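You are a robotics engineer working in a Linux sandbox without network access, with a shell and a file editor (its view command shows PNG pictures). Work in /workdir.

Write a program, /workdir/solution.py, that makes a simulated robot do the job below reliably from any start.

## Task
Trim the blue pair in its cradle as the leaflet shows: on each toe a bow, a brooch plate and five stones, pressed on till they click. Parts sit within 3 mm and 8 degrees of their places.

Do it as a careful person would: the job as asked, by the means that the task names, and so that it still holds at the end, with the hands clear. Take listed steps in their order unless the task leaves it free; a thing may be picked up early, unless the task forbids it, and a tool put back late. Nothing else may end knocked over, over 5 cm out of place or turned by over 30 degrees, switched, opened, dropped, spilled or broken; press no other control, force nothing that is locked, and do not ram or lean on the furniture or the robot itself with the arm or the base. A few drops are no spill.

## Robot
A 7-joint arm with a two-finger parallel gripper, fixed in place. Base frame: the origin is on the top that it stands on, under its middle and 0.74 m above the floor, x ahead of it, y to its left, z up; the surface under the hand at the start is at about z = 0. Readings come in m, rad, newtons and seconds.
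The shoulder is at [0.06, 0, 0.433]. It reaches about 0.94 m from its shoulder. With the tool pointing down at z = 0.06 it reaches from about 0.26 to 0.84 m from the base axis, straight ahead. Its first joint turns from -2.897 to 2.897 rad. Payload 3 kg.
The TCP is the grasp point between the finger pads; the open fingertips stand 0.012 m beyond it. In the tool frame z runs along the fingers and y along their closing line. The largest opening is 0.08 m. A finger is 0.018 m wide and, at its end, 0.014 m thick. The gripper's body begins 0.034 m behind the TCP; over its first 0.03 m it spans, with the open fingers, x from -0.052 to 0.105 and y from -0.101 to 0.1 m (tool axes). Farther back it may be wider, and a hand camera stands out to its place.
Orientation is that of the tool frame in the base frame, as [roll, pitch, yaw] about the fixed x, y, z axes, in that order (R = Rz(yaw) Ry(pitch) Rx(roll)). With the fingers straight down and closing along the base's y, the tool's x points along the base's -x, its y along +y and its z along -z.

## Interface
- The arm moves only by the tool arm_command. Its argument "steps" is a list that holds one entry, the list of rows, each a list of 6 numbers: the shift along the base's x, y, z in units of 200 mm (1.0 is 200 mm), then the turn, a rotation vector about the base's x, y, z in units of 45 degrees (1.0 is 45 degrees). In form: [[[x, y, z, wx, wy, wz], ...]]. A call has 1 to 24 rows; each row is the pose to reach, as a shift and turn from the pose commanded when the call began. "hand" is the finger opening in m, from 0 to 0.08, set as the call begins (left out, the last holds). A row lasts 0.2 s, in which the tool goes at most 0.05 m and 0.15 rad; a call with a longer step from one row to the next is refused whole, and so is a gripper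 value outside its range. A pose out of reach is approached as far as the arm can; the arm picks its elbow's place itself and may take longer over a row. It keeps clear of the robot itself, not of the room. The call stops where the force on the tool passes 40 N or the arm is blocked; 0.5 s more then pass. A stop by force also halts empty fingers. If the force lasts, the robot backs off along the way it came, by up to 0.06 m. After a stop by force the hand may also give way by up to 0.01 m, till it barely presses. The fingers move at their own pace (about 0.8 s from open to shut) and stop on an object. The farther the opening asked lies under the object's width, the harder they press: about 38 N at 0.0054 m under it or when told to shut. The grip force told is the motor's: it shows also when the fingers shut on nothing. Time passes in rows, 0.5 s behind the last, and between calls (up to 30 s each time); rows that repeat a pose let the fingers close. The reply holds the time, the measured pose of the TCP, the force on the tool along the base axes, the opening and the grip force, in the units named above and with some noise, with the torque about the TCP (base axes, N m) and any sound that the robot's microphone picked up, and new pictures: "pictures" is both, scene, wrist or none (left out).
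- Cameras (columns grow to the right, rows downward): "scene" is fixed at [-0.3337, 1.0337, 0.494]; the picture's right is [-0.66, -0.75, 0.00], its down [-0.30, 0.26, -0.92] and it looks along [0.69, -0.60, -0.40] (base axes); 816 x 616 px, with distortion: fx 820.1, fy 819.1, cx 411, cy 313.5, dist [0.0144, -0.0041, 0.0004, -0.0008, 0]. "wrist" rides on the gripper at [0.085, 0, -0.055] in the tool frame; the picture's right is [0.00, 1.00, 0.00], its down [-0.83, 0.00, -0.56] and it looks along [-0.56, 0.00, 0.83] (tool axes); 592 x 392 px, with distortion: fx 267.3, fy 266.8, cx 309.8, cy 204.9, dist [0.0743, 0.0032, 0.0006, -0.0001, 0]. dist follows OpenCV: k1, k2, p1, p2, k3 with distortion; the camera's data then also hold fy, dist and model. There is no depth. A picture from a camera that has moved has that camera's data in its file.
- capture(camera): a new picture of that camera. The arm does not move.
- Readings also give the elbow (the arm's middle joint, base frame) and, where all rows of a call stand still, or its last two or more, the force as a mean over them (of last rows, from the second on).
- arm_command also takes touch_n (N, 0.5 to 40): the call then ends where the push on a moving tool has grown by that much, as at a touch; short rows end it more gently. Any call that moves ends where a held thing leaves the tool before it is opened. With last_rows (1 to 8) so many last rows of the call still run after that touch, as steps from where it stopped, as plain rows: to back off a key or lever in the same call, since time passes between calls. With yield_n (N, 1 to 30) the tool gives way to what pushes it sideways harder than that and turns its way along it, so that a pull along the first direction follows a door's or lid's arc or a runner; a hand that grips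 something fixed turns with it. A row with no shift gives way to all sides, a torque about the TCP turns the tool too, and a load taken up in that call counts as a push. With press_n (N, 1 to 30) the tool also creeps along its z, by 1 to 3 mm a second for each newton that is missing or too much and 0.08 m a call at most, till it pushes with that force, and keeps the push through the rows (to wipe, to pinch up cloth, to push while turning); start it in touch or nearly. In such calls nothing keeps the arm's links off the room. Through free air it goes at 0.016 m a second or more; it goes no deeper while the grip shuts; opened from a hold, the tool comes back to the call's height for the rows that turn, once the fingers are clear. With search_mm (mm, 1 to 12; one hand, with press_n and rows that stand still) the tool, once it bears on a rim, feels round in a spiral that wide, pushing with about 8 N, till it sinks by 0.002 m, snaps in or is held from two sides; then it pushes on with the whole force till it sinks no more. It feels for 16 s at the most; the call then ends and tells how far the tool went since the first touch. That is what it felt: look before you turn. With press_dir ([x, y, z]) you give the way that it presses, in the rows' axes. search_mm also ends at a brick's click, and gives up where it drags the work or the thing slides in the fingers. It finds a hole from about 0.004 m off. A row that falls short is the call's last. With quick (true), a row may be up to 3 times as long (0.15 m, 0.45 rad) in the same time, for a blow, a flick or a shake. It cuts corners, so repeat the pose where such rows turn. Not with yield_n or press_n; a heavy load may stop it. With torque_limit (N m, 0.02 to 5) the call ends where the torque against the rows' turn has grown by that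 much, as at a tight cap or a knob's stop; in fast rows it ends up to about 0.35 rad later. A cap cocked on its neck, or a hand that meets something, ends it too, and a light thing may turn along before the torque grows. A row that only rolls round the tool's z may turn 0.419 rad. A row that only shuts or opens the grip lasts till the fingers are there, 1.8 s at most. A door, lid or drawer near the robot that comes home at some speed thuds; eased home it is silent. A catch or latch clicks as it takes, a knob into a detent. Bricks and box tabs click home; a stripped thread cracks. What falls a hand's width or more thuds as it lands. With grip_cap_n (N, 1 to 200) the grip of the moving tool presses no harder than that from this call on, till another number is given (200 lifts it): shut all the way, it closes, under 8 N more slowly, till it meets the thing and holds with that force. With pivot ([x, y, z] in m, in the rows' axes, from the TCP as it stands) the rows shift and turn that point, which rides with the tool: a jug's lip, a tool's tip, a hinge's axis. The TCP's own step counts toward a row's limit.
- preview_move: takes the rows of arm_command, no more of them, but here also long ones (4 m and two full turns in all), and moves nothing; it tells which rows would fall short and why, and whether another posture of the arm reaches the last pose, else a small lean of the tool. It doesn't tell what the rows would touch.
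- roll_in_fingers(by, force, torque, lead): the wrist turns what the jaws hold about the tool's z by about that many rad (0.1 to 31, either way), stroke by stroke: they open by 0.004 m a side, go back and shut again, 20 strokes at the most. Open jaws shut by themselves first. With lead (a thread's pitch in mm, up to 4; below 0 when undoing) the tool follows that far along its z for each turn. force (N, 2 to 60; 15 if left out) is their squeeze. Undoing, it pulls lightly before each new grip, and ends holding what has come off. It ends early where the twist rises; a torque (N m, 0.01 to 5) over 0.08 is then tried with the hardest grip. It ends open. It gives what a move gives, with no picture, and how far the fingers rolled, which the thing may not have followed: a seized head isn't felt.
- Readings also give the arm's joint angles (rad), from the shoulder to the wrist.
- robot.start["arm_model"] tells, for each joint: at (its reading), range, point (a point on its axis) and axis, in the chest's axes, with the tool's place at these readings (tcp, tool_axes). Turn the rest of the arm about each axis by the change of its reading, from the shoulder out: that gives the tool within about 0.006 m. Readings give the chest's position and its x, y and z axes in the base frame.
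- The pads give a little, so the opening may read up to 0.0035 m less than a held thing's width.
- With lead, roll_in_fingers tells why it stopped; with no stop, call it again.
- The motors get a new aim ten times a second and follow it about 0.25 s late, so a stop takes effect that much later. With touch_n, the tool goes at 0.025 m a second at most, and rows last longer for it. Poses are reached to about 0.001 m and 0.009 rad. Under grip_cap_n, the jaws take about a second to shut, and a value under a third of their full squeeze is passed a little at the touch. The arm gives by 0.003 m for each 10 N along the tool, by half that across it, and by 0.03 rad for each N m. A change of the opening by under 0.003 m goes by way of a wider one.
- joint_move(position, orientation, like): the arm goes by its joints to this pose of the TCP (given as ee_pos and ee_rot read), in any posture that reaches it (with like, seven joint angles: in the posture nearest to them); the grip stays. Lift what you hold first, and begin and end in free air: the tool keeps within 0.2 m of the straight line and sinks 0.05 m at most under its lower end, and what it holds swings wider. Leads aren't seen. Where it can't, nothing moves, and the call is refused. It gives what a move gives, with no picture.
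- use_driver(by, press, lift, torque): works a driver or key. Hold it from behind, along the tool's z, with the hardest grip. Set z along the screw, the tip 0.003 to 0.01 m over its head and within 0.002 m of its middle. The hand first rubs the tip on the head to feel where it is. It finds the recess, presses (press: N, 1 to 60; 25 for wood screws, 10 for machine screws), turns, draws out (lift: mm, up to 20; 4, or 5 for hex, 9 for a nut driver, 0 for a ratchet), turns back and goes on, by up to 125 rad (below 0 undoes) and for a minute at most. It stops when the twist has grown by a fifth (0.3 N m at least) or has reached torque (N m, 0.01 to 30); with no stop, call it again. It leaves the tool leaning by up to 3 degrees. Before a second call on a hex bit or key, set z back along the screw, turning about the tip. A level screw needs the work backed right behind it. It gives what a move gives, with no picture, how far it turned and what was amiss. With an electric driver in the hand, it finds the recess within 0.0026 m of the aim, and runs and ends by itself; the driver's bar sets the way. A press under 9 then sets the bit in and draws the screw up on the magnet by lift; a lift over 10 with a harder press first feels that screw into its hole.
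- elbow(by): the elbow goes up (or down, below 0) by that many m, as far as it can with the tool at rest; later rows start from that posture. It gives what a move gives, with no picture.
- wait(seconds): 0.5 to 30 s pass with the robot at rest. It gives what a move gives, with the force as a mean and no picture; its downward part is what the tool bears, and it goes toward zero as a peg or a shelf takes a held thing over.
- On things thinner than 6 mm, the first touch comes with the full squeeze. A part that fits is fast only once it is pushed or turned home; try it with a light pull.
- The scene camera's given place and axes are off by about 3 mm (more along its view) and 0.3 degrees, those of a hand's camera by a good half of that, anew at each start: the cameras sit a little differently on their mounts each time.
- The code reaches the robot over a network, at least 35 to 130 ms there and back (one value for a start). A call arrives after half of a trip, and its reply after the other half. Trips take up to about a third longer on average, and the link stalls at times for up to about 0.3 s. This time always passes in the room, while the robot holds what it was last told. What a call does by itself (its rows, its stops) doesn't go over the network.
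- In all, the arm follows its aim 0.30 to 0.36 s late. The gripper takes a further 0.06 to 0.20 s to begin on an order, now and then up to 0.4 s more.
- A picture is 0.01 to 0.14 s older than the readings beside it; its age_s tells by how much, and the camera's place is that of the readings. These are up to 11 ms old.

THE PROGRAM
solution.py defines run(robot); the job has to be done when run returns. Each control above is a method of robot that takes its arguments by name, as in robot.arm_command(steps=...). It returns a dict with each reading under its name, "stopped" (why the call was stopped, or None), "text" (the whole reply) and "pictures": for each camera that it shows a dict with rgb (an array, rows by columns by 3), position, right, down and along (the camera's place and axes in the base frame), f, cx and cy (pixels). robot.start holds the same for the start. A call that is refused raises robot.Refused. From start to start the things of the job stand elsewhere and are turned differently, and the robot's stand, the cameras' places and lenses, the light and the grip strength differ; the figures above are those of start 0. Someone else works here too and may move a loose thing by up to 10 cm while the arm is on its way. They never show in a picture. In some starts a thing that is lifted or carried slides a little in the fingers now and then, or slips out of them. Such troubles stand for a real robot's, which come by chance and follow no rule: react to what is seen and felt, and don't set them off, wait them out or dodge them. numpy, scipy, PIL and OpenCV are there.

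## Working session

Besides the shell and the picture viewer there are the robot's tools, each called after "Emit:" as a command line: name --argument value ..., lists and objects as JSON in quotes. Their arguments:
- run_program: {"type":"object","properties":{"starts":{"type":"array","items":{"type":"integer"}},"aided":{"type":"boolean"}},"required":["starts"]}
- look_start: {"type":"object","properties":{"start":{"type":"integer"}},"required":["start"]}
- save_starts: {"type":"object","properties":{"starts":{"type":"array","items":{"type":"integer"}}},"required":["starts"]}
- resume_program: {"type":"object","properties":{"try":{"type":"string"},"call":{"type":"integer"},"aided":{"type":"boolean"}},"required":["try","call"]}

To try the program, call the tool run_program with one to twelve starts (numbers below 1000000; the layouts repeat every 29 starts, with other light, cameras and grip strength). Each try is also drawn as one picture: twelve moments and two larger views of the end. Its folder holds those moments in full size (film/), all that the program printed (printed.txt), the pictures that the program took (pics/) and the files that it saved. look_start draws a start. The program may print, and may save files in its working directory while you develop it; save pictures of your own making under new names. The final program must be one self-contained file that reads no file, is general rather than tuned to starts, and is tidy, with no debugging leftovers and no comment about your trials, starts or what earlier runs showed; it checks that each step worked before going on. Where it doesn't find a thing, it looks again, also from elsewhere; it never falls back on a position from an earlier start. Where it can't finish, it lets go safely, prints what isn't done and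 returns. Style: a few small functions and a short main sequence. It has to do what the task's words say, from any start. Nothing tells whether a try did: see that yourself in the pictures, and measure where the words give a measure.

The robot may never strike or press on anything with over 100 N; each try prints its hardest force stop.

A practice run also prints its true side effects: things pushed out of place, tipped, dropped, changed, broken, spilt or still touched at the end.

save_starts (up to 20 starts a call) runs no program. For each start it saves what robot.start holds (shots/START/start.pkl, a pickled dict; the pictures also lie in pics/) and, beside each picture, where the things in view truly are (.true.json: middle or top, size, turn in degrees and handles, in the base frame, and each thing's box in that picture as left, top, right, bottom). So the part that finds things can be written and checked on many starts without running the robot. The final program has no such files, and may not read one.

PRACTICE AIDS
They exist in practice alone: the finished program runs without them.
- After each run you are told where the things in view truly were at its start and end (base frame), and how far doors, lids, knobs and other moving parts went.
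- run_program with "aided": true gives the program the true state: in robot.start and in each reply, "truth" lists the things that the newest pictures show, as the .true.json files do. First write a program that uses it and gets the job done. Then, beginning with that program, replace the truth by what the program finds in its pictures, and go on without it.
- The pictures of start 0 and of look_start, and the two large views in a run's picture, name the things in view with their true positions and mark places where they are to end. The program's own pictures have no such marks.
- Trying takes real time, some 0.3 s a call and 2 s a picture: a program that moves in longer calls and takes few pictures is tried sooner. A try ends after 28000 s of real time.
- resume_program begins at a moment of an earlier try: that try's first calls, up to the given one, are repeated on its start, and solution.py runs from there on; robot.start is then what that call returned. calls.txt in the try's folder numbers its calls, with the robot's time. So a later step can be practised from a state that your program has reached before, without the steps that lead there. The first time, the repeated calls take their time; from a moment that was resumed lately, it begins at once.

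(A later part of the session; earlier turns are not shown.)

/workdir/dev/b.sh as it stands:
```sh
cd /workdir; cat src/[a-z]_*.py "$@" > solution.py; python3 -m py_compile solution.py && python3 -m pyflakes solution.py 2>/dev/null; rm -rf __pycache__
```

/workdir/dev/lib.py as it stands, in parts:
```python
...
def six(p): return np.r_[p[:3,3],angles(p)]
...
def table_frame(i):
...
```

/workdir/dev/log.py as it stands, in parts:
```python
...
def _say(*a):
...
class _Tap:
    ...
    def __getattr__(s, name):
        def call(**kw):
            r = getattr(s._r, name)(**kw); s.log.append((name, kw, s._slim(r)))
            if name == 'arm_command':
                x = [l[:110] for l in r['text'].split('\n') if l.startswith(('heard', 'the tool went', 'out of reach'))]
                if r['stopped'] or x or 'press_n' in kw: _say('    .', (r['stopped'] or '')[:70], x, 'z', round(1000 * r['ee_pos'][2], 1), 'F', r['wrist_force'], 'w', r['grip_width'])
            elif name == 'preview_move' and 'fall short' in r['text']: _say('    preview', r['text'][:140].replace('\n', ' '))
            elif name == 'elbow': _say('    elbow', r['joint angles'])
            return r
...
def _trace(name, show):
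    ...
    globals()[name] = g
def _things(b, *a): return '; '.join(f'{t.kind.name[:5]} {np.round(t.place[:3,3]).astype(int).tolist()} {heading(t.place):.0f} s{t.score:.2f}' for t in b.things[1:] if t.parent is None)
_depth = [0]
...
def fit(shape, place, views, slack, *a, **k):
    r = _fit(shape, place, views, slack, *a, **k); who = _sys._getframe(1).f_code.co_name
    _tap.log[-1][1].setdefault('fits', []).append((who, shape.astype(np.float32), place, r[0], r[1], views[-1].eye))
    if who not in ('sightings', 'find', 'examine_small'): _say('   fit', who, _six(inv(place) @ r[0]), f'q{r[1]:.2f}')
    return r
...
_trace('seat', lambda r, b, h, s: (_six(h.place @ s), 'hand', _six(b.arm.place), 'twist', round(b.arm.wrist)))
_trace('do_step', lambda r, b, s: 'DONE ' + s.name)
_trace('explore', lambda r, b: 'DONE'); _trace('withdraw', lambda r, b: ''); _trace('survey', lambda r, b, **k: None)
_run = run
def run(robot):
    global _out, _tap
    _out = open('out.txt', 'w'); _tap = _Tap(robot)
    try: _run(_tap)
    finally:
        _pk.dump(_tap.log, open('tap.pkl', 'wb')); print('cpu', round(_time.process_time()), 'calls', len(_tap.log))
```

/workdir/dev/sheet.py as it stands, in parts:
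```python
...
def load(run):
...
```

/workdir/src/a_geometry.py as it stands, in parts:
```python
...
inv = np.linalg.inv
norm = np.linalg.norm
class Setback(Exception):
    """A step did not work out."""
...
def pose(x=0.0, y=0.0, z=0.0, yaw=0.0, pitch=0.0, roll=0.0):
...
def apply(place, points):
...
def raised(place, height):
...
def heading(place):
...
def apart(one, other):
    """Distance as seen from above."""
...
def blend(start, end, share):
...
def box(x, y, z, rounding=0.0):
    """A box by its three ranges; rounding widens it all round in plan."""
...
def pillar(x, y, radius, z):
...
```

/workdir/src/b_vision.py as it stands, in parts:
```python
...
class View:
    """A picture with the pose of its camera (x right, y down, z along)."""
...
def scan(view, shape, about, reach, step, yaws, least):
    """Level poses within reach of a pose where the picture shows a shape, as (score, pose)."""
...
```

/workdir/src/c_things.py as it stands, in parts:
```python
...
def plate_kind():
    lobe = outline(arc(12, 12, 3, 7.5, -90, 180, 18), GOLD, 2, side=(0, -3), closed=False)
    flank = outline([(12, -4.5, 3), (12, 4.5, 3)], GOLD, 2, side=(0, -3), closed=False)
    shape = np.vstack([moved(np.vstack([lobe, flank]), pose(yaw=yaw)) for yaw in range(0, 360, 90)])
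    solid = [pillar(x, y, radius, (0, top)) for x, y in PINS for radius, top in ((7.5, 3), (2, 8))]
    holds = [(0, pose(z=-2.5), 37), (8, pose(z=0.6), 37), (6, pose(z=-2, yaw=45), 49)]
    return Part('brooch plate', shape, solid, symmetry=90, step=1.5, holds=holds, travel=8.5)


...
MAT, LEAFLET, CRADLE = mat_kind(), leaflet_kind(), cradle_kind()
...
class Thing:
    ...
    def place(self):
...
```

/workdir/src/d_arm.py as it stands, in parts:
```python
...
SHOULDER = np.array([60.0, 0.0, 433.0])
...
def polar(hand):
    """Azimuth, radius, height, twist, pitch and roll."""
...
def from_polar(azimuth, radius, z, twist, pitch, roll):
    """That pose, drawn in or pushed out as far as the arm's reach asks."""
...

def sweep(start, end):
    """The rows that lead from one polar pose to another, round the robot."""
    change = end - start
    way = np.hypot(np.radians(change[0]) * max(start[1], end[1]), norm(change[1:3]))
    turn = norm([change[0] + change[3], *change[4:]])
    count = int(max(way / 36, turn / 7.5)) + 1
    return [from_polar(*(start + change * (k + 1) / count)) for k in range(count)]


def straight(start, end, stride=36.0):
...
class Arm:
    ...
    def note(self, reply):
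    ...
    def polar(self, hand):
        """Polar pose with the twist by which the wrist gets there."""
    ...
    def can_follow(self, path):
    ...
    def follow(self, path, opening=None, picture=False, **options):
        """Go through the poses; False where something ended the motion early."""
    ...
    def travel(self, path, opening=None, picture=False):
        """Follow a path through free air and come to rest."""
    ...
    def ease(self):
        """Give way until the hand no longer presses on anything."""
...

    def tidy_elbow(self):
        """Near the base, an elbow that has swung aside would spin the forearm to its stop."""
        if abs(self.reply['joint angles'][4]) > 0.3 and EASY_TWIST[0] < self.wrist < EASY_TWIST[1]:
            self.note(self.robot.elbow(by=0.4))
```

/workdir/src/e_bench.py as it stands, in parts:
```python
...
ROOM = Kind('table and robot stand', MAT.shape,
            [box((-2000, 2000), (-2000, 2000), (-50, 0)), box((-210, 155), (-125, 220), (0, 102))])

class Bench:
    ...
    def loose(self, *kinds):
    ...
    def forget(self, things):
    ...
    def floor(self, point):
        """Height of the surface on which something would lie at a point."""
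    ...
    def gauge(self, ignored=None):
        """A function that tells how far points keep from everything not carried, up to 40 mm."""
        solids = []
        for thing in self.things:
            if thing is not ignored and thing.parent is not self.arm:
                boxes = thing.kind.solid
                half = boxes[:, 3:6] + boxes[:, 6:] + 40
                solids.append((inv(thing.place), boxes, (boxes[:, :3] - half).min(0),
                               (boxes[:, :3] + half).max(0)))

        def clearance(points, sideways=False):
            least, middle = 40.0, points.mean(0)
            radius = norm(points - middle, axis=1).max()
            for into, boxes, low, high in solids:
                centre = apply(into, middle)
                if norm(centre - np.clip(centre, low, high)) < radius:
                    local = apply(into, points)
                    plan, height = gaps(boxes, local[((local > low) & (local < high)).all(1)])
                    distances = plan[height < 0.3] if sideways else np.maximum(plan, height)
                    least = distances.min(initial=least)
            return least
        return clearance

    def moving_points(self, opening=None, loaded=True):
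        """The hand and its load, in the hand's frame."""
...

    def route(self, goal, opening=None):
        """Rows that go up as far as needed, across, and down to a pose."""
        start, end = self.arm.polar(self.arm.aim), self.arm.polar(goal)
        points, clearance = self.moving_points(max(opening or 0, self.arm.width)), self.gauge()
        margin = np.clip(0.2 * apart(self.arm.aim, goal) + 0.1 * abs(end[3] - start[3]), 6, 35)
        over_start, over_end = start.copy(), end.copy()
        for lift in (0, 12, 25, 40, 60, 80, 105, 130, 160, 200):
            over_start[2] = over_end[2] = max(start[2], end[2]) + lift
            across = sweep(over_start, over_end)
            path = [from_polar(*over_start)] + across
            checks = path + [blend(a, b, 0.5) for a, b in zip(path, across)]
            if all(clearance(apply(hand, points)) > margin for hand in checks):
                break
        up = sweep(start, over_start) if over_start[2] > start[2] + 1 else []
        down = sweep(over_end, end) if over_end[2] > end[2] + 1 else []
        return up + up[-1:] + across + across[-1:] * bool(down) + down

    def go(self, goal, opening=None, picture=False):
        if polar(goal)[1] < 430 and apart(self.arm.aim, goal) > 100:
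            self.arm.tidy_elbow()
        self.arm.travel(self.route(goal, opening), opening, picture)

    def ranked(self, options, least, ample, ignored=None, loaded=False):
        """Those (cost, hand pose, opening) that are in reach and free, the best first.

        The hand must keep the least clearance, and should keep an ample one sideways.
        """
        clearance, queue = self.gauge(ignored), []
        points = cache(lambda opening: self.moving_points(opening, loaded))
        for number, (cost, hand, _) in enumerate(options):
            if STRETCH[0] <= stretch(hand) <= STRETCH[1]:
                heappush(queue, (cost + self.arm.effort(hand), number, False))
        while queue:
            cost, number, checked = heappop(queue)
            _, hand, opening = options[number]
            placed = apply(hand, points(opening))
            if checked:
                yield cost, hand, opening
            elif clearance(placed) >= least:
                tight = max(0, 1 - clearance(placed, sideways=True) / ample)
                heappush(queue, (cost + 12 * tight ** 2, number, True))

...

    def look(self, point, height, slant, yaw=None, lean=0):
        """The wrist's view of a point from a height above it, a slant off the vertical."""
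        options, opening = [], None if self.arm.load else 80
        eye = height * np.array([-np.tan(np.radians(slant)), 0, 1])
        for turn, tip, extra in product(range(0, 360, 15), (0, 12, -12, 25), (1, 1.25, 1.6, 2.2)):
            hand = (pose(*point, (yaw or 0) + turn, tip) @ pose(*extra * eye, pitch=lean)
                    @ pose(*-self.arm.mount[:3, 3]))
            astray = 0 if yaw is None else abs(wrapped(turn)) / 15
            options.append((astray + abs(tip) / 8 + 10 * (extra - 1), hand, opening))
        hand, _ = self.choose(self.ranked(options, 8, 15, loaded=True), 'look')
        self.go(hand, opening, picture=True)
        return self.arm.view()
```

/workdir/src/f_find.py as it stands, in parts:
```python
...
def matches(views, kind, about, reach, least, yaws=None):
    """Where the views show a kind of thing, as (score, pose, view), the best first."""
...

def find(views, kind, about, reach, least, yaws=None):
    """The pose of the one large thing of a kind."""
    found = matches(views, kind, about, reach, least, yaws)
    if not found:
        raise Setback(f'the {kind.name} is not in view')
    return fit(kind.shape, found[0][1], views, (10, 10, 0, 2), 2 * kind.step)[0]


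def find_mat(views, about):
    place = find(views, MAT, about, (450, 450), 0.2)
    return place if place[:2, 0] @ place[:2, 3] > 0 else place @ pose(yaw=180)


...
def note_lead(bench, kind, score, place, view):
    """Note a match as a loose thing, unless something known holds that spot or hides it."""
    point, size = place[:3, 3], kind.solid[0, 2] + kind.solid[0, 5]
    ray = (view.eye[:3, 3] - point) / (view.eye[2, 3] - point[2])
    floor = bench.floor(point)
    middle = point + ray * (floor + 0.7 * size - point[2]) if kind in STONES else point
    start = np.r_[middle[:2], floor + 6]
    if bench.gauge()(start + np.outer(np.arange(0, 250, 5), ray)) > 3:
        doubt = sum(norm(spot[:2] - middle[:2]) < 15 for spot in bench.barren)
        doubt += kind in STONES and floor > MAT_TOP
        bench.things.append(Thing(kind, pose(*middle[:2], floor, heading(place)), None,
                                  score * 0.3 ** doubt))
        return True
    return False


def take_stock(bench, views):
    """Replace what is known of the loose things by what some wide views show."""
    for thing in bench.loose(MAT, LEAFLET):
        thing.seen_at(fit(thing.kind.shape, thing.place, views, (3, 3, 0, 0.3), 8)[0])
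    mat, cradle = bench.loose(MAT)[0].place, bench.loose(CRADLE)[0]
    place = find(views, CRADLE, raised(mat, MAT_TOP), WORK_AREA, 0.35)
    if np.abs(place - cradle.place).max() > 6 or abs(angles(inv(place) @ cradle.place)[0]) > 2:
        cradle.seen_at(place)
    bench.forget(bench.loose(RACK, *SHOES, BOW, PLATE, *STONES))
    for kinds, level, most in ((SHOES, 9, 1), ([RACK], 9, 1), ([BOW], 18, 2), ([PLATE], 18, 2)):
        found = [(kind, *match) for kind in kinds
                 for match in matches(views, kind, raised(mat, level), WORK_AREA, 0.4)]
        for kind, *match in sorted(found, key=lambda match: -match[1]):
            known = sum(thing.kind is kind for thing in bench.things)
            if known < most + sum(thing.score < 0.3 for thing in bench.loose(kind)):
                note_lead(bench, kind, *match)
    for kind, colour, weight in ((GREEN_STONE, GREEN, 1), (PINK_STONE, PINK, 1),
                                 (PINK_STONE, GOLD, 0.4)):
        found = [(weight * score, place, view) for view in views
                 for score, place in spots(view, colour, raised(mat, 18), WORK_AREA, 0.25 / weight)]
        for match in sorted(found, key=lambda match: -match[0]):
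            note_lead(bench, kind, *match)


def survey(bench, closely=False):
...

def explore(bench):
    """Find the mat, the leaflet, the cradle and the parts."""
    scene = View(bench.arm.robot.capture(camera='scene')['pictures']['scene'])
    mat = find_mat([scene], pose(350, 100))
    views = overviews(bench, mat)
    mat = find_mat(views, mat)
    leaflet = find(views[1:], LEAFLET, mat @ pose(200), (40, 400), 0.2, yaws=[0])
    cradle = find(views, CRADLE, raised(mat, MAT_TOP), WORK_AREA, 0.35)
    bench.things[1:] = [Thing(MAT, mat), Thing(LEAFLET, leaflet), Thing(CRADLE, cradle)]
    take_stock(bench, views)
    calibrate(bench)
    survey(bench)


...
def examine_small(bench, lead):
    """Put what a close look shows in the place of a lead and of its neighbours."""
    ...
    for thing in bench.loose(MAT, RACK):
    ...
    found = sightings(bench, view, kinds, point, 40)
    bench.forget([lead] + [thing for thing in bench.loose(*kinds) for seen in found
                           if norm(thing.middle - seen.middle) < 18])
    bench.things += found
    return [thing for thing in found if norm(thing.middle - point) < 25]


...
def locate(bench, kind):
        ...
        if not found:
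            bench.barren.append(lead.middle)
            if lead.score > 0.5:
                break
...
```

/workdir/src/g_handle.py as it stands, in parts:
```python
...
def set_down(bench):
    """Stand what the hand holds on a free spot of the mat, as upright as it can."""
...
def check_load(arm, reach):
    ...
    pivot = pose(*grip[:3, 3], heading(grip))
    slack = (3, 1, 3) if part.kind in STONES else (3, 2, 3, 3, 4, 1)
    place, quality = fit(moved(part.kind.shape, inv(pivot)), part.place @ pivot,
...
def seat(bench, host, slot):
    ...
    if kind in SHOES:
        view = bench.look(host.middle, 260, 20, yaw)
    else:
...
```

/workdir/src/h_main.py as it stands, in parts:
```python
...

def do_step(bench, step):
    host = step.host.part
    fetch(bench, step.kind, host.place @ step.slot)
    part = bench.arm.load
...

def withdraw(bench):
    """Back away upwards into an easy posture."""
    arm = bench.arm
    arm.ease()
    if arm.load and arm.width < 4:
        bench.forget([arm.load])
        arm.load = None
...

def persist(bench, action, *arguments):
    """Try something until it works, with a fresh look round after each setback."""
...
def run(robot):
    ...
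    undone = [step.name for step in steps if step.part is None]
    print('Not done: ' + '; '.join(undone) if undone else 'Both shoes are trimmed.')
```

```bash
cd /workdir && python3 - <<'E'
s=open('src/d_arm.py').read()
a=s.index('    def tidy_elbow')
s=s[:a]+'''    def reset_posture(self):
        """Bring elbow and forearm back into the arm's plane, with the hand ending where it is."""
        azimuth, _, _, twist, _, _ = np.radians(self.polar(self.place))
        self.note(self.robot.joint_move(position=self.reply['ee_pos'],
                                        orientation=self.reply['ee_rot'],
                                        like=[azimuth, 0, 0, 2.5, 0, 0.6, -twist]))
        self.aim = self.place


'''
s=s.replace('''def sweep(start, end):
    """The rows that lead from one polar pose to another, round the robot."""
    change = end - start
    way = np.hypot(np.radians(change[0]) * max(start[1], end[1]), norm(change[1:3]))
    turn = norm([change[0] + change[3], *change[4:]])
    count = int(max(way / 36, turn / 7.5)) + 1
    return [from_polar(*(start + change * (k + 1) / count)) for k in range(count)]
''','''def sweep(*corners):
    """The rows that lead from one polar pose to the next, round the robot."""
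    path = []
    for start, end in zip(corners, corners[1:]):
        change = end - start
        way = np.hypot(np.radians(change[0]) * max(start[1], end[1]), norm(change[1:3]))
        count = int(max(way / 36, norm([change[0] + change[3], *change[4:]]) / 7.5)) + 1
        path += [from_polar(*(start + change * (k + 1) / count)) for k in range(count)]
    return path
''')
open('src/d_arm.py','w').write(s)
s=open('src/e_bench.py').read()
s=s.replace('''            [box((-2000, 2000), (-2000, 2000), (-50, 0)), box((-210, 155), (-125, 220), (0, 102))])''','''            [box((-2000, 2000), (-2000, 2000), (-50, 0)), box((-210, 155), (-125, 220), (0, 102)),
             pillar(*SHOULDER[:2], 105, (0, 540))])''')
s=s.replace("if thing is not ignored and thing.parent is not self.arm:","if thing is not ignored and thing.parent is not self.arm and thing.score > 0.36:")
a=s.index('    def route('); b=s.index('    def ranked(')
s=s[:a]+'''    def route(self, goal, opening=None):
        """Rows that go up as far as needed, across, and down to a pose."""
        start, end = self.arm.polar(self.arm.aim), self.arm.polar(goal)
        points, clearance = self.moving_points(max(opening or 0, self.arm.width)), self.gauge()
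        margin = np.clip(0.2 * apart(self.arm.aim, goal) + 0.1 * abs(end[3] - start[3]), 6, 35)
        routes = []
        for lift, radius in product((0, 15, 30, 50, 75, 100, 130, 170, 220, 280), (0, 450)):
            over = np.array([start, (start + end) / 2, end])
            over[:, 2] = np.maximum(over[:, 2], min(start[2], end[2]) + lift)
            over[1, 1:3] = radius or over[1, 1], over[::2, 2].mean()
            across = sweep(*over) if radius else sweep(*over[::2])
            path = [from_polar(*over[0])] + across
            room = min(clearance(apply(blend(one, other, share), points))
                       for one, other in zip(path, across) for share in (0, 0.5, 1))
            up = sweep(start, over[0]) if over[0, 2] > start[2] + 1 else []
            down = sweep(over[2], end) if over[2, 2] > end[2] + 1 else []
            routes.append((min(room, margin) - lift / 40 - bool(radius),
                           up + up[-1:] + across + across[-1:] * bool(down) + down))
            if room > margin:
                break
        return max(routes, key=lambda option: option[0])[1]

    def withdraw(self):
        """Back away upwards into an easy posture."""
        arm = self.arm
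        arm.follow(self.route(from_polar(polar(arm.aim)[0], 450, 330, 45, 0, 0)))
        if arm.place[2, 3] > 200:
            arm.reset_posture()

    def go(self, goal, opening=None, picture=False):
        path = self.route(goal, opening)
        if not self.arm.can_follow(path):
            self.withdraw()
            path = self.route(goal, opening)
        self.arm.travel(path, opening, picture)

'''+s[b:]
s=s.replace('''    def look(self, point, height, slant, yaw=None, lean=0):
        """The wrist's view of a point from a height above it, a slant off the vertical."""
        options, opening = [], None if self.arm.load else 80
        eye = height * np.array([-np.tan(np.radians(slant)), 0, 1])
        for turn, tip, extra in product(range(0, 360, 15), (0, 12, -12, 25), (1, 1.25, 1.6, 2.2)):
''','''    def look(self, point, height, slant, yaw=None, lean=0, sides=(0,)):
        """The wrist's view of a point from a height above it, a slant off the vertical."""
        options, opening = [], None if self.arm.load else 80
        for turn, tip, extra, side in product(range(0, 360, 15), (0, 12, -12, 25),
                                              (1, 1.25, 1.6, 2.2), sides):
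            eye = np.array([-height * np.tan(np.radians(slant)), side, height])
''')
open('src/e_bench.py','w').write(s)
s=open('src/g_handle.py').read()
s=s.replace("view = bench.look(host.middle, 260, 20, yaw)","view = bench.look(host.middle, 300, 25, yaw, sides=(230, -230))")
s=s.replace("(3, 2, 3, 3, 4, 1)","(3, 0.6, 3, 2, 4, 0.5)")
open('src/g_handle.py','w').write(s)
s=open('src/h_main.py').read()
a=s.index('def withdraw('); b=s.index('def persist(')
s=s[:a]+'''def recover(bench):
    arm = bench.arm
    arm.ease()
    if arm.load and arm.width < 4:
        bench.forget([arm.load])
        arm.load = None
    arm.follow(straight(arm.aim, raised(arm.aim, 25), 8))
    bench.withdraw()


'''+s[b:]
s=s.replace('''                withdraw(bench)
                if action is not explore:
                    survey(bench, closely=attempt % 3 == 0)
                if bench.arm.load and attempt % 2 == 0:
                    set_down(bench)
''','''                recover(bench)
                if bench.arm.load and attempt % 2 == 0:
                    set_down(bench)
                if action is not explore and not bench.arm.load:
                    survey(bench, closely=attempt % 3 == 0)
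''').replace("    withdraw(bench)\n","    recover(bench)\n")
s=s.replace('''    print('Not done: ' + '; '.join(undone) if undone else 'Both shoes are trimmed.')''','''    print(f'Not done: {undone[0]} and the {len(undone) - 1} steps after it' if undone else 'Both shoes are trimmed.')''')
open('src/h_main.py','w').write(s)
s=open('src/f_find.py').read()
s=s.replace("    floor = bench.floor(point)\n","    floor = bench.floor(point) if kind.radius < 50 else point[2]\n")
s=s.replace("floor + 6]","floor + 5]").replace("ray)) > 3:","ray)) > 3.5:")
s=s.replace('''    bench.forget([lead] + [thing for thing in bench.loose(*kinds) for seen in found
                           if norm(thing.middle - seen.middle) < 18])
''','''    bench.forget([thing for thing in bench.loose(*kinds) if norm(thing.middle - point) < 33
                  or any(norm(thing.middle - seen.middle) < 18 for seen in found)])
''')
s=s.replace('''            bench.barren.append(lead.middle)
''','''            bench.barren.append(lead.place[:3, 3])
            bench.forget([lead])
''')
open('src/f_find.py','w').write(s)
s=open('src/c_things.py').read()
s=s.replace('''    holds = [(0, pose(z=-2.5), 37)''','''    solid.append(box((-12, 12), (-12, 12), (0, 3)))
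    holds = [(0, pose(z=-2.5), 37)''')
open('src/c_things.py','w').write(s)
s=open('dev/log.py').read()
s=s.replace("_trace('withdraw', lambda r, b: '')","_trace('recover', lambda r, b: '')").replace("elif name == 'elbow': _say('    elbow', r['joint angles'])","elif name == 'joint_move': _say('    joint_move', s.log[-2][2].get('joint angles'), r['joint angles'])")
s=s.replace("_say('    preview', r['text'][:140].replace('\\n', ' '))","_say('    preview', r['text'][:100].replace('\\n', ' '))")
s=s.replace("for t in b.things[1:] if t.parent is None)","for t in b.things[1:] if t.parent is None and t.score > 0.36)")
open('dev/log.py','w').write(s)
E
```

```text
(no output)
```

Emit:
save_starts --starts '[36,38,45,57,65,67,74,86,94,96,103,115,60,83,85,89,112,114,75,76]'

```text
shots/36: start.pkl, pics/000_scene.true.json, pics/000_wrist.true.json
shots/38: start.pkl, pics/000_scene.true.json, pics/000_wrist.true.json
shots/45: start.pkl, pics/000_scene.true.json, pics/000_wrist.true.json
shots/57: start.pkl, pics/000_scene.true.json, pics/000_wrist.true.json
shots/65: start.pkl, pics/000_scene.true.json, pics/000_wrist.true.json
shots/67: start.pkl, pics/000_scene.true.json, pics/000_wrist.true.json
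shots/74: start.pkl, pics/000_scene.true.json, pics/000_wrist.true.json
shots/86: start.pkl, pics/000_scene.true.json, pics/000_wrist.true.json
shots/94: start.pkl, pics/000_scene.true.json, pics/000_wrist.true.json
shots/96: start.pkl, pics/000_scene.true.json, pics/000_wrist.true.json
shots/103: start.pkl, pics/000_scene.true.json, pics/000_wrist.true.json
shots/115: start.pkl, pics/000_scene.true.json, pics/000_wrist.true.json
shots/60: start.pkl, pics/000_scene.true.json, pics/000_wrist.true.json
shots/83: start.pkl, pics/000_scene.true.json, pics/000_wrist.true.json
shots/85: start.pkl, pics/000_scene.true.json, pics/000_wrist.true.json
shots/89: start.pkl, pics/000_scene.true.json, pics/000_wrist.true.json
shots/112: start.pkl, pics/000_scene.true.json, pics/000_wrist.true.json
shots/114: start.pkl, pics/000_scene.true.json, pics/000_wrist.true.json
shots/75: start.pkl, pics/000_scene.true.json, pics/000_wrist.true.json
shots/76: start.pkl, pics/000_scene.true.json, pics/000_wrist.true.json
```

```bash
cd /workdir && cat > dev/t1.py <<'E'
from lib import *
ids=sorted(int(d.split('/')[1]) for d in glob.glob('shots/*'))
V={i:View(pickle.load(open(f'shots/{i}/start.pkl','rb'))['pictures']['scene']) for i in ids}
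print([(i,np.round(polar(table_frame(i)[0]@pose(345,224))[:2]).astype(int).tolist(),round(heading(table_frame(i)[0]))) for i in range(29)])
for col,step in (((-3,0,3),8),((-3,0,1),8),((-2,-1,0),8),((-3.5,-.5,1.5),6),((-2,-1,0),6)):
    sh=MAT.shape.copy(); sh[:,6:9]=np.outer(-np.sign(sh[:,6]),col); bad=[]; mg=[]
    for i in ids:
        F,T=table_frame(i); m=scan(V[i],sh,pose(300,150),(300,300),step,np.arange(0,180,1.5),0.1)
        e=six(inv(F@pose(345,224))@m[0][1]); e[3]=(e[3]+90)%180-90; mg.append(m[0][0])
        if abs(e[:2]).max()>25 or abs(e[3])>3: bad.append((i,e[[0,1,3]].round().astype(int).tolist()))
    print(col,step,bad,round(min(mg),2))
E
python3 dev/t1.py
```

```text
[(0, [49, 432], 0), (1, [38, 362], 0), (2, [-2, 413], -45), (3, [5, 286], 0), (4, [-65, 382], -90), (5, [44, 395], 0), (6, [-14, 353], -45), (7, [38, 362], 0), (8, [38, 362], 0), (9, [44, 395], 0), (10, [38, 362], 0), (11, [38, 362], 0), (12, [38, 362], 0), (13, [38, 362], 0), (14, [-8, 381], -45), (15, [-14, 353], -45), (16, [44, 395], 0), (17, [49, 432], 0), (18, [-2, 413], -45), (19, [44, 395], 0), (20, [-2, 413], -45), (21, [49, 432], 0), (22, [38, 362], 0), (23, [-2, 413], -45), (24, [38, 362], 0), (25, [38, 362], 0), (26, [-2, 413], -45), (27, [-8, 381], -45), (28, [7, 487], -45)]
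(-3, 0, 3) 8 [(4, [-287, 276, -88]), (9, [3, 76, 0]), (16, [-5, 68, 0]), (28, [-7, -157, 2]), (36, [-5, 94, -2]), (38, [-5, 84, 0]), (74, [3, -420, -2])] 0.15
(-3, 0, 1) 8 [(4, [-287, 268, -88]), (21, [27, 10, 3]), (27, [-1, 78, 0]), (36, [-21, 94, 0]), (67, [11, 68, 0]), (74, [11, 28, 0])] 0.2
(-2, -1, 0) 8 [(2, [4, 158, -2]), (4, [-287, 268, -88]), (17, [19, 26, 4]), (19, [27, 4, 2]), (21, [27, 10, 3]), (27, [-1, 78, 0]), (36, [-21, 94, 0]), (67, [11, 68, 0]), (74, [11, -124, 0])] 0.24
(-3.5, -0.5, 1.5) 6 [(2, [-6, 92, -2]), (4, [-285, 274, -88]), (5, [-3, 26, 0]), (9, [-3, 122, -2]), (16, [-39, 8, 0]), (17, [-15, 30, 0]), (18, [-27, 11, 0]), (20, [-6, 32, 0]), (27, [-1, 87, 0]), (36, [-21, 100, 0]), (38, [3, 26, 2]), (74, [3, -112, 2])] 0.23
(-2, -1, 0) 6 [(2, [-6, 92, -2]), (4, [-291, 274, -88]), (5, [-15, 80, 0]), (9, [-3, 152, -2]), (10, [-21, 28, 0]), (16, [-39, 8, 0]), (17, [-15, 30, 0]), (18, [-27, 11, 0]), (20, [-6, 32, 0]), (25, [-9, -68, 0]), (27, [-6, 99, 0]), (36, [-21, 112, 0]), (38, [3, 26, 2]), (74, [3, -112, 2]), (85, [-18, 214, -2])] 0.23
```

```bash
cd /workdir && python3 - <<'E'
s=open('src/f_find.py').read()
s=s.replace('''    found = matches(views, kind, about, reach, least, yaws)
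    if not found:
        raise Setback(f'the {kind.name} is not in view')
    return fit(kind.shape, found[0][1], views, (10, 10, 0, 2), 2 * kind.step)[0]
''','''    for _, place, _ in matches(views, kind, about, reach, 0.2, yaws)[:3]:
        place, quality = fit(kind.shape, place, views, (10, 10, 0, 2), 2 * kind.step)
        if quality > 0.4:
            return place
    raise Setback(f'the {kind.name} is not in view')
''').replace("def find(views, kind, about, reach, least, yaws=None):","def find(views, kind, about, reach, yaws=None):")
s=s.replace("(450, 450), 0.2)","(450, 450))").replace("WORK_AREA, 0.35)","WORK_AREA)").replace("(40, 400), 0.2, yaws","(40, 400), yaws")
s=s.replace('''def explore(bench):
    """Find the mat, the leaflet, the cradle and the parts."""
    scene = View(bench.arm.robot.capture(camera='scene')['pictures']['scene'])
    mat = find_mat([scene], pose(350, 100))
''','''def explore(bench, attempt):
    """Find the mat, the leaflet, the cradle and the parts."""
    azimuth = polar(bench.arm.start)[0] + (0, 40, -40)[attempt % 3]
    ahead = pose(*SHOULDER[:2], yaw=azimuth) @ pose(380)
    mat = find_mat([bench.look(ahead[:3, 3], 650, 3, azimuth, 26)], ahead)
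''')
open('src/f_find.py','w').write(s)
s=open('src/d_arm.py').read()
s=s.replace("        self.aim = self.place\n        self.mount","        self.start = self.aim = self.place\n        self.mount")
open('src/d_arm.py','w').write(s)
s=open('src/h_main.py').read()
s=s.replace('''def do_step(bench, step):
    host = step.host.part
''','''def do_step(bench, step, attempt):
    if attempt and bench.arm.load and attempt % 2 == 0:
        set_down(bench)
    if attempt and not bench.arm.load:
        survey(bench, closely=attempt % 3 == 0)
    host = step.host.part
''')
s=s.replace('''                if bench.arm.load and attempt % 2 == 0:
                    set_down(bench)
                if action is not explore and not bench.arm.load:
                    survey(bench, closely=attempt % 3 == 0)
            action(bench, *arguments)
''','''            action(bench, *arguments, attempt)
''')
open('src/h_main.py','w').write(s)
s=open('dev/log.py').read()
s=s.replace("lambda r, b, s: 'DONE '","lambda r, b, s, a: 'DONE '").replace("lambda r, b: 'DONE')","lambda r, b, a: 'DONE')")
s=s.replace("('sightings', 'find', 'examine_small')","('sightings', 'examine_small')")
s=s.replace("""    _out = open('out.txt', 'w'); _tap = _Tap(robot)
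""","""    _out = open('out.txt', 'w'); _tap = _Tap(robot)
    globals()['print'] = lambda *a: _say('PRINT', *a) if str(a[0]).startswith('Setback') else _sys.stdout.write(' '.join(map(str, a)) + '\\n')
""")
open('dev/log.py','w').write(s)
E
sh dev/b.sh dev/log.py
```

```text
(no output)
```

Emit:
run_program --starts '[29,30,36,33]' --aided true

```text
start 29: the program crashed; ended at 693 s after 342 calls; force stops 3, the hardest at 40 N; side effects: none; picture: runs/015_start29/film.png
truly, at the start (base frame, m): shoe cradle middle [0.375, 0.32, 0.027], turned -90.0 degrees; blue left shoe middle [0.413, -0.08, 0.063], turned -99.0 degrees; blue right shoe middle [0.466, 0.128, 0.061], turned 78.0 degrees; white bow middle [0.23, 0.68, 0.024], turned -90.0 degrees; gold brooch plate middle [0.373, 0.68, 0.025], turned -90.0 degrees; white bow middle [0.298, 0.68, 0.024], turned -90.0 degrees; gold brooch plate middle [0.447, 0.68, 0.025], turned -90.0 degrees; pink stone middle [0.232, 0.753, 0.015], turned 139.0 degrees; pink stone middle [0.458, 0.474, 0.015], turned -8.0 degrees; pink stone middle [0.187, 0.569, 0.015], turned 10.0 degrees; pink stone middle [0.243, 0.514, 0.015], turned 94.0 degrees; green centre stone middle [0.46, 0.565, 0.018], turned 128.0 degrees; pink stone middle [0.437, 0.614, 0.015], turned 60.0 degrees; pink stone middle [0.203, 0.762, 0.015], turned -1.0 degrees; pink stone middle [0.172, 0.701, 0.015], turned 135.0 degrees; pink stone middle [0.334, 0.464, 0.015], turned -113.0 degrees
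truly, at the end (base frame, m): shoe cradle middle [0.375, 0.32, 0.027], turned -90.0 degrees; blue left shoe middle [0.371, 0.265, 0.081], turned 91.0 degrees; blue right shoe middle [0.371, 0.377, 0.081], turned 91.0 degrees; white bow middle [0.315, 0.264, 0.075], turned 92.0 degrees; gold brooch plate middle [0.315, 0.264, 0.082], turned -178.0 degrees; white bow middle [0.314, 0.376, 0.075], turned -89.0 degrees; gold brooch plate middle [0.315, 0.376, 0.082], turned -179.0 degrees; pink stone middle [0.232, 0.753, 0.015], turned 139.0 degrees; pink stone middle [0.458, 0.474, 0.015], turned -8.0 degrees; pink stone middle [0.187, 0.569, 0.015], turned 10.0 degrees; pink stone middle [0.282, 0.462, 0.015], turned 67.0 degrees; green centre stone middle [0.46, 0.565, 0.018], turned 128.0 degrees; pink stone middle [0.437, 0.614, 0.015], turned 60.0 degrees; pink stone middle [0.203, 0.762, 0.015], turned -1.0 degrees; pink stone middle [0.172, 0.701, 0.015], turned 135.0 degrees; pink stone middle [0.334, 0.464, 0.015], turned -113.0 degrees
cpu 177 calls 343
Traceback (most recent call last):
  File "solution.py", line 1289, in run
    try: _run(_tap)
         ~~~~^^^^^^
  File "solution.py", line 1222, in run
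    if not persist(bench, do_step, step):
           ~~~~~~~^^^^^^^^^^^^^^^^^^^^^^
  File "solution.py", line 1209, in persist
    action(bench, *arguments, attempt)
    ~~~~~~^^^^^^^^^^^^^^^^^^^^^^^^^^^^
  File "solution.py", line 1259, in g
    try: r = f(*a, **k)
             ~^^^^^^^^^
  File "solution.py", line 1186, in do_step
    fetch(bench, step.kind, host.place @ step.slot)
    ~~~~~^^^^^^^^^^^^^^^^^^^^^^^^^^^^^^^^^^^^^^^^^^
  File "solution.py", line 1155, in fetch
    pick(bench, locate(bench, kind), site)
    ~~~~^^^^^^^^^^^^^^^^^^^^^^^^^^^^^^^^^^
  File "solution.py", line 1259, in g
    try: r = f(*a, **k)
             ~^^^^^^^^^
  File "solution.py", line 1029, in pick
    ranked = bench.ranked(pick_options(bench, part, site), least=0.3, ample=5, ignored=part)
                          ~~~~~~~~~~~~^^^^^^^^^^^^^^^^^^^
  File "solution.py", line 1000, in pick_options
    holds = holds * upright + [(1, pose(x, 0, 1.8), holds[0][2]) for x in (0, 3, -3)]
            ~~~~~~^~~~~~~~~
TypeError: can't multiply sequence by non-int of type 'numpy.bool'

start 30: the program ran to its end; ended at 420 s after 194 calls; force stops 0; side effects: none; picture: runs/015_start30/film.png
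truly, at the start (base frame, m): shoe cradle middle [0.341, 0.278, 0.027], turned 87.0 degrees; blue left shoe middle [0.362, -0.172, 0.063], turned -76.0 degrees; blue right shoe middle [0.524, 0.03, 0.06], turned -97.0 degrees; white bow middle [0.23, 0.58, 0.024], turned -90.0 degrees; gold brooch plate middle [0.373, 0.58, 0.025], turned -90.0 degrees; white bow middle [0.298, 0.58, 0.024], turned -90.0 degrees; gold brooch plate middle [0.447, 0.58, 0.025], turned -90.0 degrees; pink stone middle [0.472, 0.446, 0.015], turned -56.0 degrees; pink stone middle [0.438, 0.675, 0.015], turned 102.0 degrees; pink stone middle [0.267, 0.425, 0.015], turned -57.0 degrees; pink stone middle [0.193, 0.421, 0.015], turned -161.0 degrees; green centre stone middle [0.135, 0.415, 0.009], turned -86.0 degrees; pink stone middle [0.288, 0.661, 0.015], turned 36.0 degrees; pink stone middle [0.176, 0.31, 0.015], turned -101.0 degrees; pink stone middle [0.508, 0.429, 0.015], turned -76.0 degrees; pink stone middle [0.345, 0.654, 0.015], turned 118.0 degrees
truly, at the end (base frame, m): shoe cradle middle [0.341, 0.278, 0.027], turned 87.0 degrees; blue left shoe middle [0.346, 0.335, 0.081], turned -94.0 degrees; blue right shoe middle [0.341, 0.222, 0.081], turned -93.0 degrees; white bow middle [0.484, 0.084, 0.012], turned -90.0 degrees; gold brooch plate middle [0.373, 0.58, 0.025], turned -90.0 degrees; white bow middle [0.484, 0.086, 0.018], turned -90.0 degrees; gold brooch plate middle [0.447, 0.58, 0.025], turned -90.0 degrees; pink stone middle [0.472, 0.446, 0.015], turned -56.0 degrees; pink stone middle [0.438, 0.675, 0.015], turned 102.0 degrees; pink stone middle [0.267, 0.425, 0.015], turned -57.0 degrees; pink stone middle [0.193, 0.421, 0.015], turned -161.0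 degrees; green centre stone middle [0.135, 0.415, 0.009], turned -86.0 degrees; pink stone middle [0.288, 0.661, 0.015], turned 36.0 degrees; pink stone middle [0.176, 0.31, 0.015], turned -101.0 degrees; pink stone middle [0.508, 0.429, 0.015], turned -76.0 degrees; pink stone middle [0.345, 0.654, 0.015], turned 118.0 degrees
Not done: bow on the left shoe and the 13 steps after it
cpu 154 calls 195

start 36: the program crashed; ended at 126 s after 70 calls; force stops 0; side effects: blue shoe l is still touched; picture: runs/015_start36/film.png
truly, at the start (base frame, m): shoe cradle middle [0.375, 0.22, 0.027], turned -90.0 degrees; blue left shoe middle [0.368, -0.115, 0.063], turned 90.0 degrees; blue right shoe middle [0.368, 0.0, 0.063], turned 90.0 degrees; white bow middle [0.23, 0.58, 0.024], turned -90.0 degrees; gold brooch plate middle [0.373, 0.58, 0.025], turned -90.0 degrees; white bow middle [0.298, 0.58, 0.024], turned -90.0 degrees; gold brooch plate middle [0.447, 0.58, 0.025], turned -90.0 degrees; pink stone middle [0.244, 0.436, 0.015], turned 21.0 degrees; pink stone middle [0.186, 0.432, 0.015], turned -121.0 degrees; pink stone middle [0.468, 0.474, 0.015], turned 28.0 degrees; pink stone middle [0.43, 0.396, 0.015], turned 67.0 degrees; green centre stone middle [0.473, 0.408, 0.018], turned -95.0 degrees; pink stone middle [0.494, 0.366, 0.015], turned -116.0 degrees; pink stone middle [0.186, 0.27, 0.015], turned -10.0 degrees; pink stone middle [0.298, 0.366, 0.015], turned -128.0 degrees; pink stone middle [0.22, 0.658, 0.015], turned 112.0 degrees
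truly, at the end (base frame, m): shoe cradle middle [0.375, 0.22, 0.027], turned -90.0 degrees; blue left shoe middle [0.454, 0.163, 0.352], turned 159.0 degrees; blue right shoe middle [0.368, 0.0, 0.063], turned 90.0 degrees; white bow middle [0.23, 0.58, 0.024], turned -90.0 degrees; gold brooch plate middle [0.373, 0.58, 0.025], turned -90.0 degrees; white bow middle [0.298, 0.58, 0.024], turned -90.0 degrees; gold brooch plate middle [0.447, 0.58, 0.025], turned -90.0 degrees; pink stone middle [0.244, 0.436, 0.015], turned 21.0 degrees; pink stone middle [0.186, 0.432, 0.015], turned -121.0 degrees; pink stone middle [0.468, 0.474, 0.015], turned 28.0 degrees; pink stone middle [0.43, 0.396, 0.015], turned 67.0 degrees; green centre stone middle [0.473, 0.408, 0.018], turned -95.0 degrees; pink stone middle [0.494, 0.366, 0.015], turned -116.0 degrees; pink stone middle [0.186, 0.27, 0.015], turned -10.0 degrees; pink stone middle [0.298, 0.366, 0.015], turned -128.0 degrees; pink stone middle [0.22, 0.658, 0.015], turned 112.0 degrees
cpu 40 calls 65
Traceback (most recent call last):
  File "solution.py", line 1289, in run
    try: _run(_tap)
         ~~~~^^^^^^
  File "solution.py", line 1224, in run
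    recover(bench)
    ~~~~~~~^^^^^^^
  File "solution.py", line 1259, in g
    try: r = f(*a, **k)
             ~^^^^^^^^^
  File "solution.py", line 1200, in recover
    bench.withdraw()
    ~~~~~~~~~~~~~~^^
  File "solution.py", line 736, in withdraw
    arm.reset_posture()
    ~~~~~~~~~~~~~~~~~^^
  File "solution.py", line 645, in reset_posture
    self.note(self.robot.joint_move(position=self.reply['ee_pos'],
              ~~~~~~~~~~~~~~~~~~~~~^^^^^^^^^^^^^^^^^^^^^^^^^^^^^^^
  File "solution.py", line 1246, in call
    r = getattr(s._r, name)(**kw); s.log.append((name, kw, s._slim(r)))
Refused: it found no way there; nothing moved

start 33: the program ran to its end; ended at 395 s after 173 calls; force stops 0; side effects: none; picture: runs/015_start33/film.png
truly, at the start (base frame, m): shoe cradle middle [0.202, -0.372, 0.027], turned -82.0 degrees; blue left shoe middle [-0.115, -0.368, 0.063], turned 0.0 degrees; blue right shoe middle [0.0, -0.368, 0.063], turned 0.0 degrees; white bow middle [0.58, -0.23, 0.024], turned -180.0 degrees; gold brooch plate middle [0.58, -0.373, 0.025], turned 180.0 degrees; white bow middle [0.58, -0.298, 0.024], turned -180.0 degrees; gold brooch plate middle [0.58, -0.447, 0.025], turned 180.0 degrees; pink stone middle [0.642, -0.519, 0.015], turned 88.0 degrees; pink stone middle [0.507, -0.216, 0.015], turned 44.0 degrees; pink stone middle [0.664, -0.483, 0.015], turned -147.0 degrees; pink stone middle [0.398, -0.337, 0.015], turned 92.0 degrees; green centre stone middle [0.646, -0.264, 0.018], turned -25.0 degrees; pink stone middle [0.165, -0.206, 0.015], turned 84.0 degrees; pink stone middle [0.427, -0.335, 0.015], turned -31.0 degrees; pink stone middle [0.367, -0.464, 0.015], turned -62.0 degrees;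 pink stone middle [0.525, -0.174, 0.015], turned -151.0 degrees
truly, at the end (base frame, m): shoe cradle middle [0.202, -0.372, 0.027], turned -83.0 degrees; blue left shoe middle [0.205, -0.427, 0.081], turned 98.0 degrees; blue right shoe middle [0.0, -0.369, 0.063], turned 0.0 degrees; white bow middle [0.58, -0.23, 0.024], turned 180.0 degrees; gold brooch plate middle [0.58, -0.373, 0.025], turned 180.0 degrees; white bow middle [0.58, -0.298, 0.024], turned 180.0 degrees; gold brooch plate middle [0.58, -0.447, 0.025], turned 180.0 degrees; pink stone middle [0.642, -0.519, 0.015], turned 88.0 degrees; pink stone middle [0.507, -0.216, 0.015], turned 44.0 degrees; pink stone middle [0.664, -0.483, 0.015], turned -147.0 degrees; pink stone middle [0.398, -0.337, 0.015], turned 92.0 degrees; green centre stone middle [0.646, -0.264, 0.018], turned -25.0 degrees; pink stone middle [0.165, -0.206, 0.015], turned 84.0 degrees; pink stone middle [0.427, -0.335, 0.015], turned -31.0 degrees; pink stone middle [0.367, -0.464, 0.015], turned -62.0 degrees; pink stone middle [0.525, -0.174, 0.015], turned -151.0 degrees
Not done: left shoe and the 15 steps after it
cpu 171 calls 174
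```

```bash
cd /workdir && wc -l src/* dev/*.py && cat dev/b.sh
```

```text
  107 src/a_geometry.py
  209 src/b_vision.py
  154 src/c_things.py
  180 src/d_arm.py
  138 src/e_bench.py
  182 src/f_find.py
  156 src/g_handle.py
  100 src/h_main.py
   39 dev/base.py
   38 dev/cam.py
   28 dev/e1.py
   20 dev/e10.py
   23 dev/e2.py
   20 dev/e3.py
   25 dev/e4.py
   17 dev/e5.py
   22 dev/e6.py
   23 dev/e7.py
   33 dev/e8.py
   11 dev/e9.py
   35 dev/fit0.py
   62 dev/lib.py
   65 dev/log.py
   11 dev/m1.py
   11 dev/m2.py
    6 dev/m3.py
   19 dev/m4.py
   15 dev/m5.py
   15 dev/m6.py
   14 dev/s1.py
    5 dev/s2.py
   18 dev/s3.py
   10 dev/s4.py
   13 dev/sheet.py
   11 dev/t1.py
    4 dev/t10.py
   14 dev/t11.py
   10 dev/t2.py
    8 dev/t3.py
   14 dev/t4.py
    6 dev/t5.py
   12 dev/t6.py
   11 dev/t7.py
   27 dev/t8.py
   11 dev/t9.py
 1952 total
cd /workdir; cat src/[a-z]_*.py "$@" > solution.py; python3 -m py_compile solution.py && python3 -m pyflakes solution.py 2>/dev/null; rm -rf __pycache__
```

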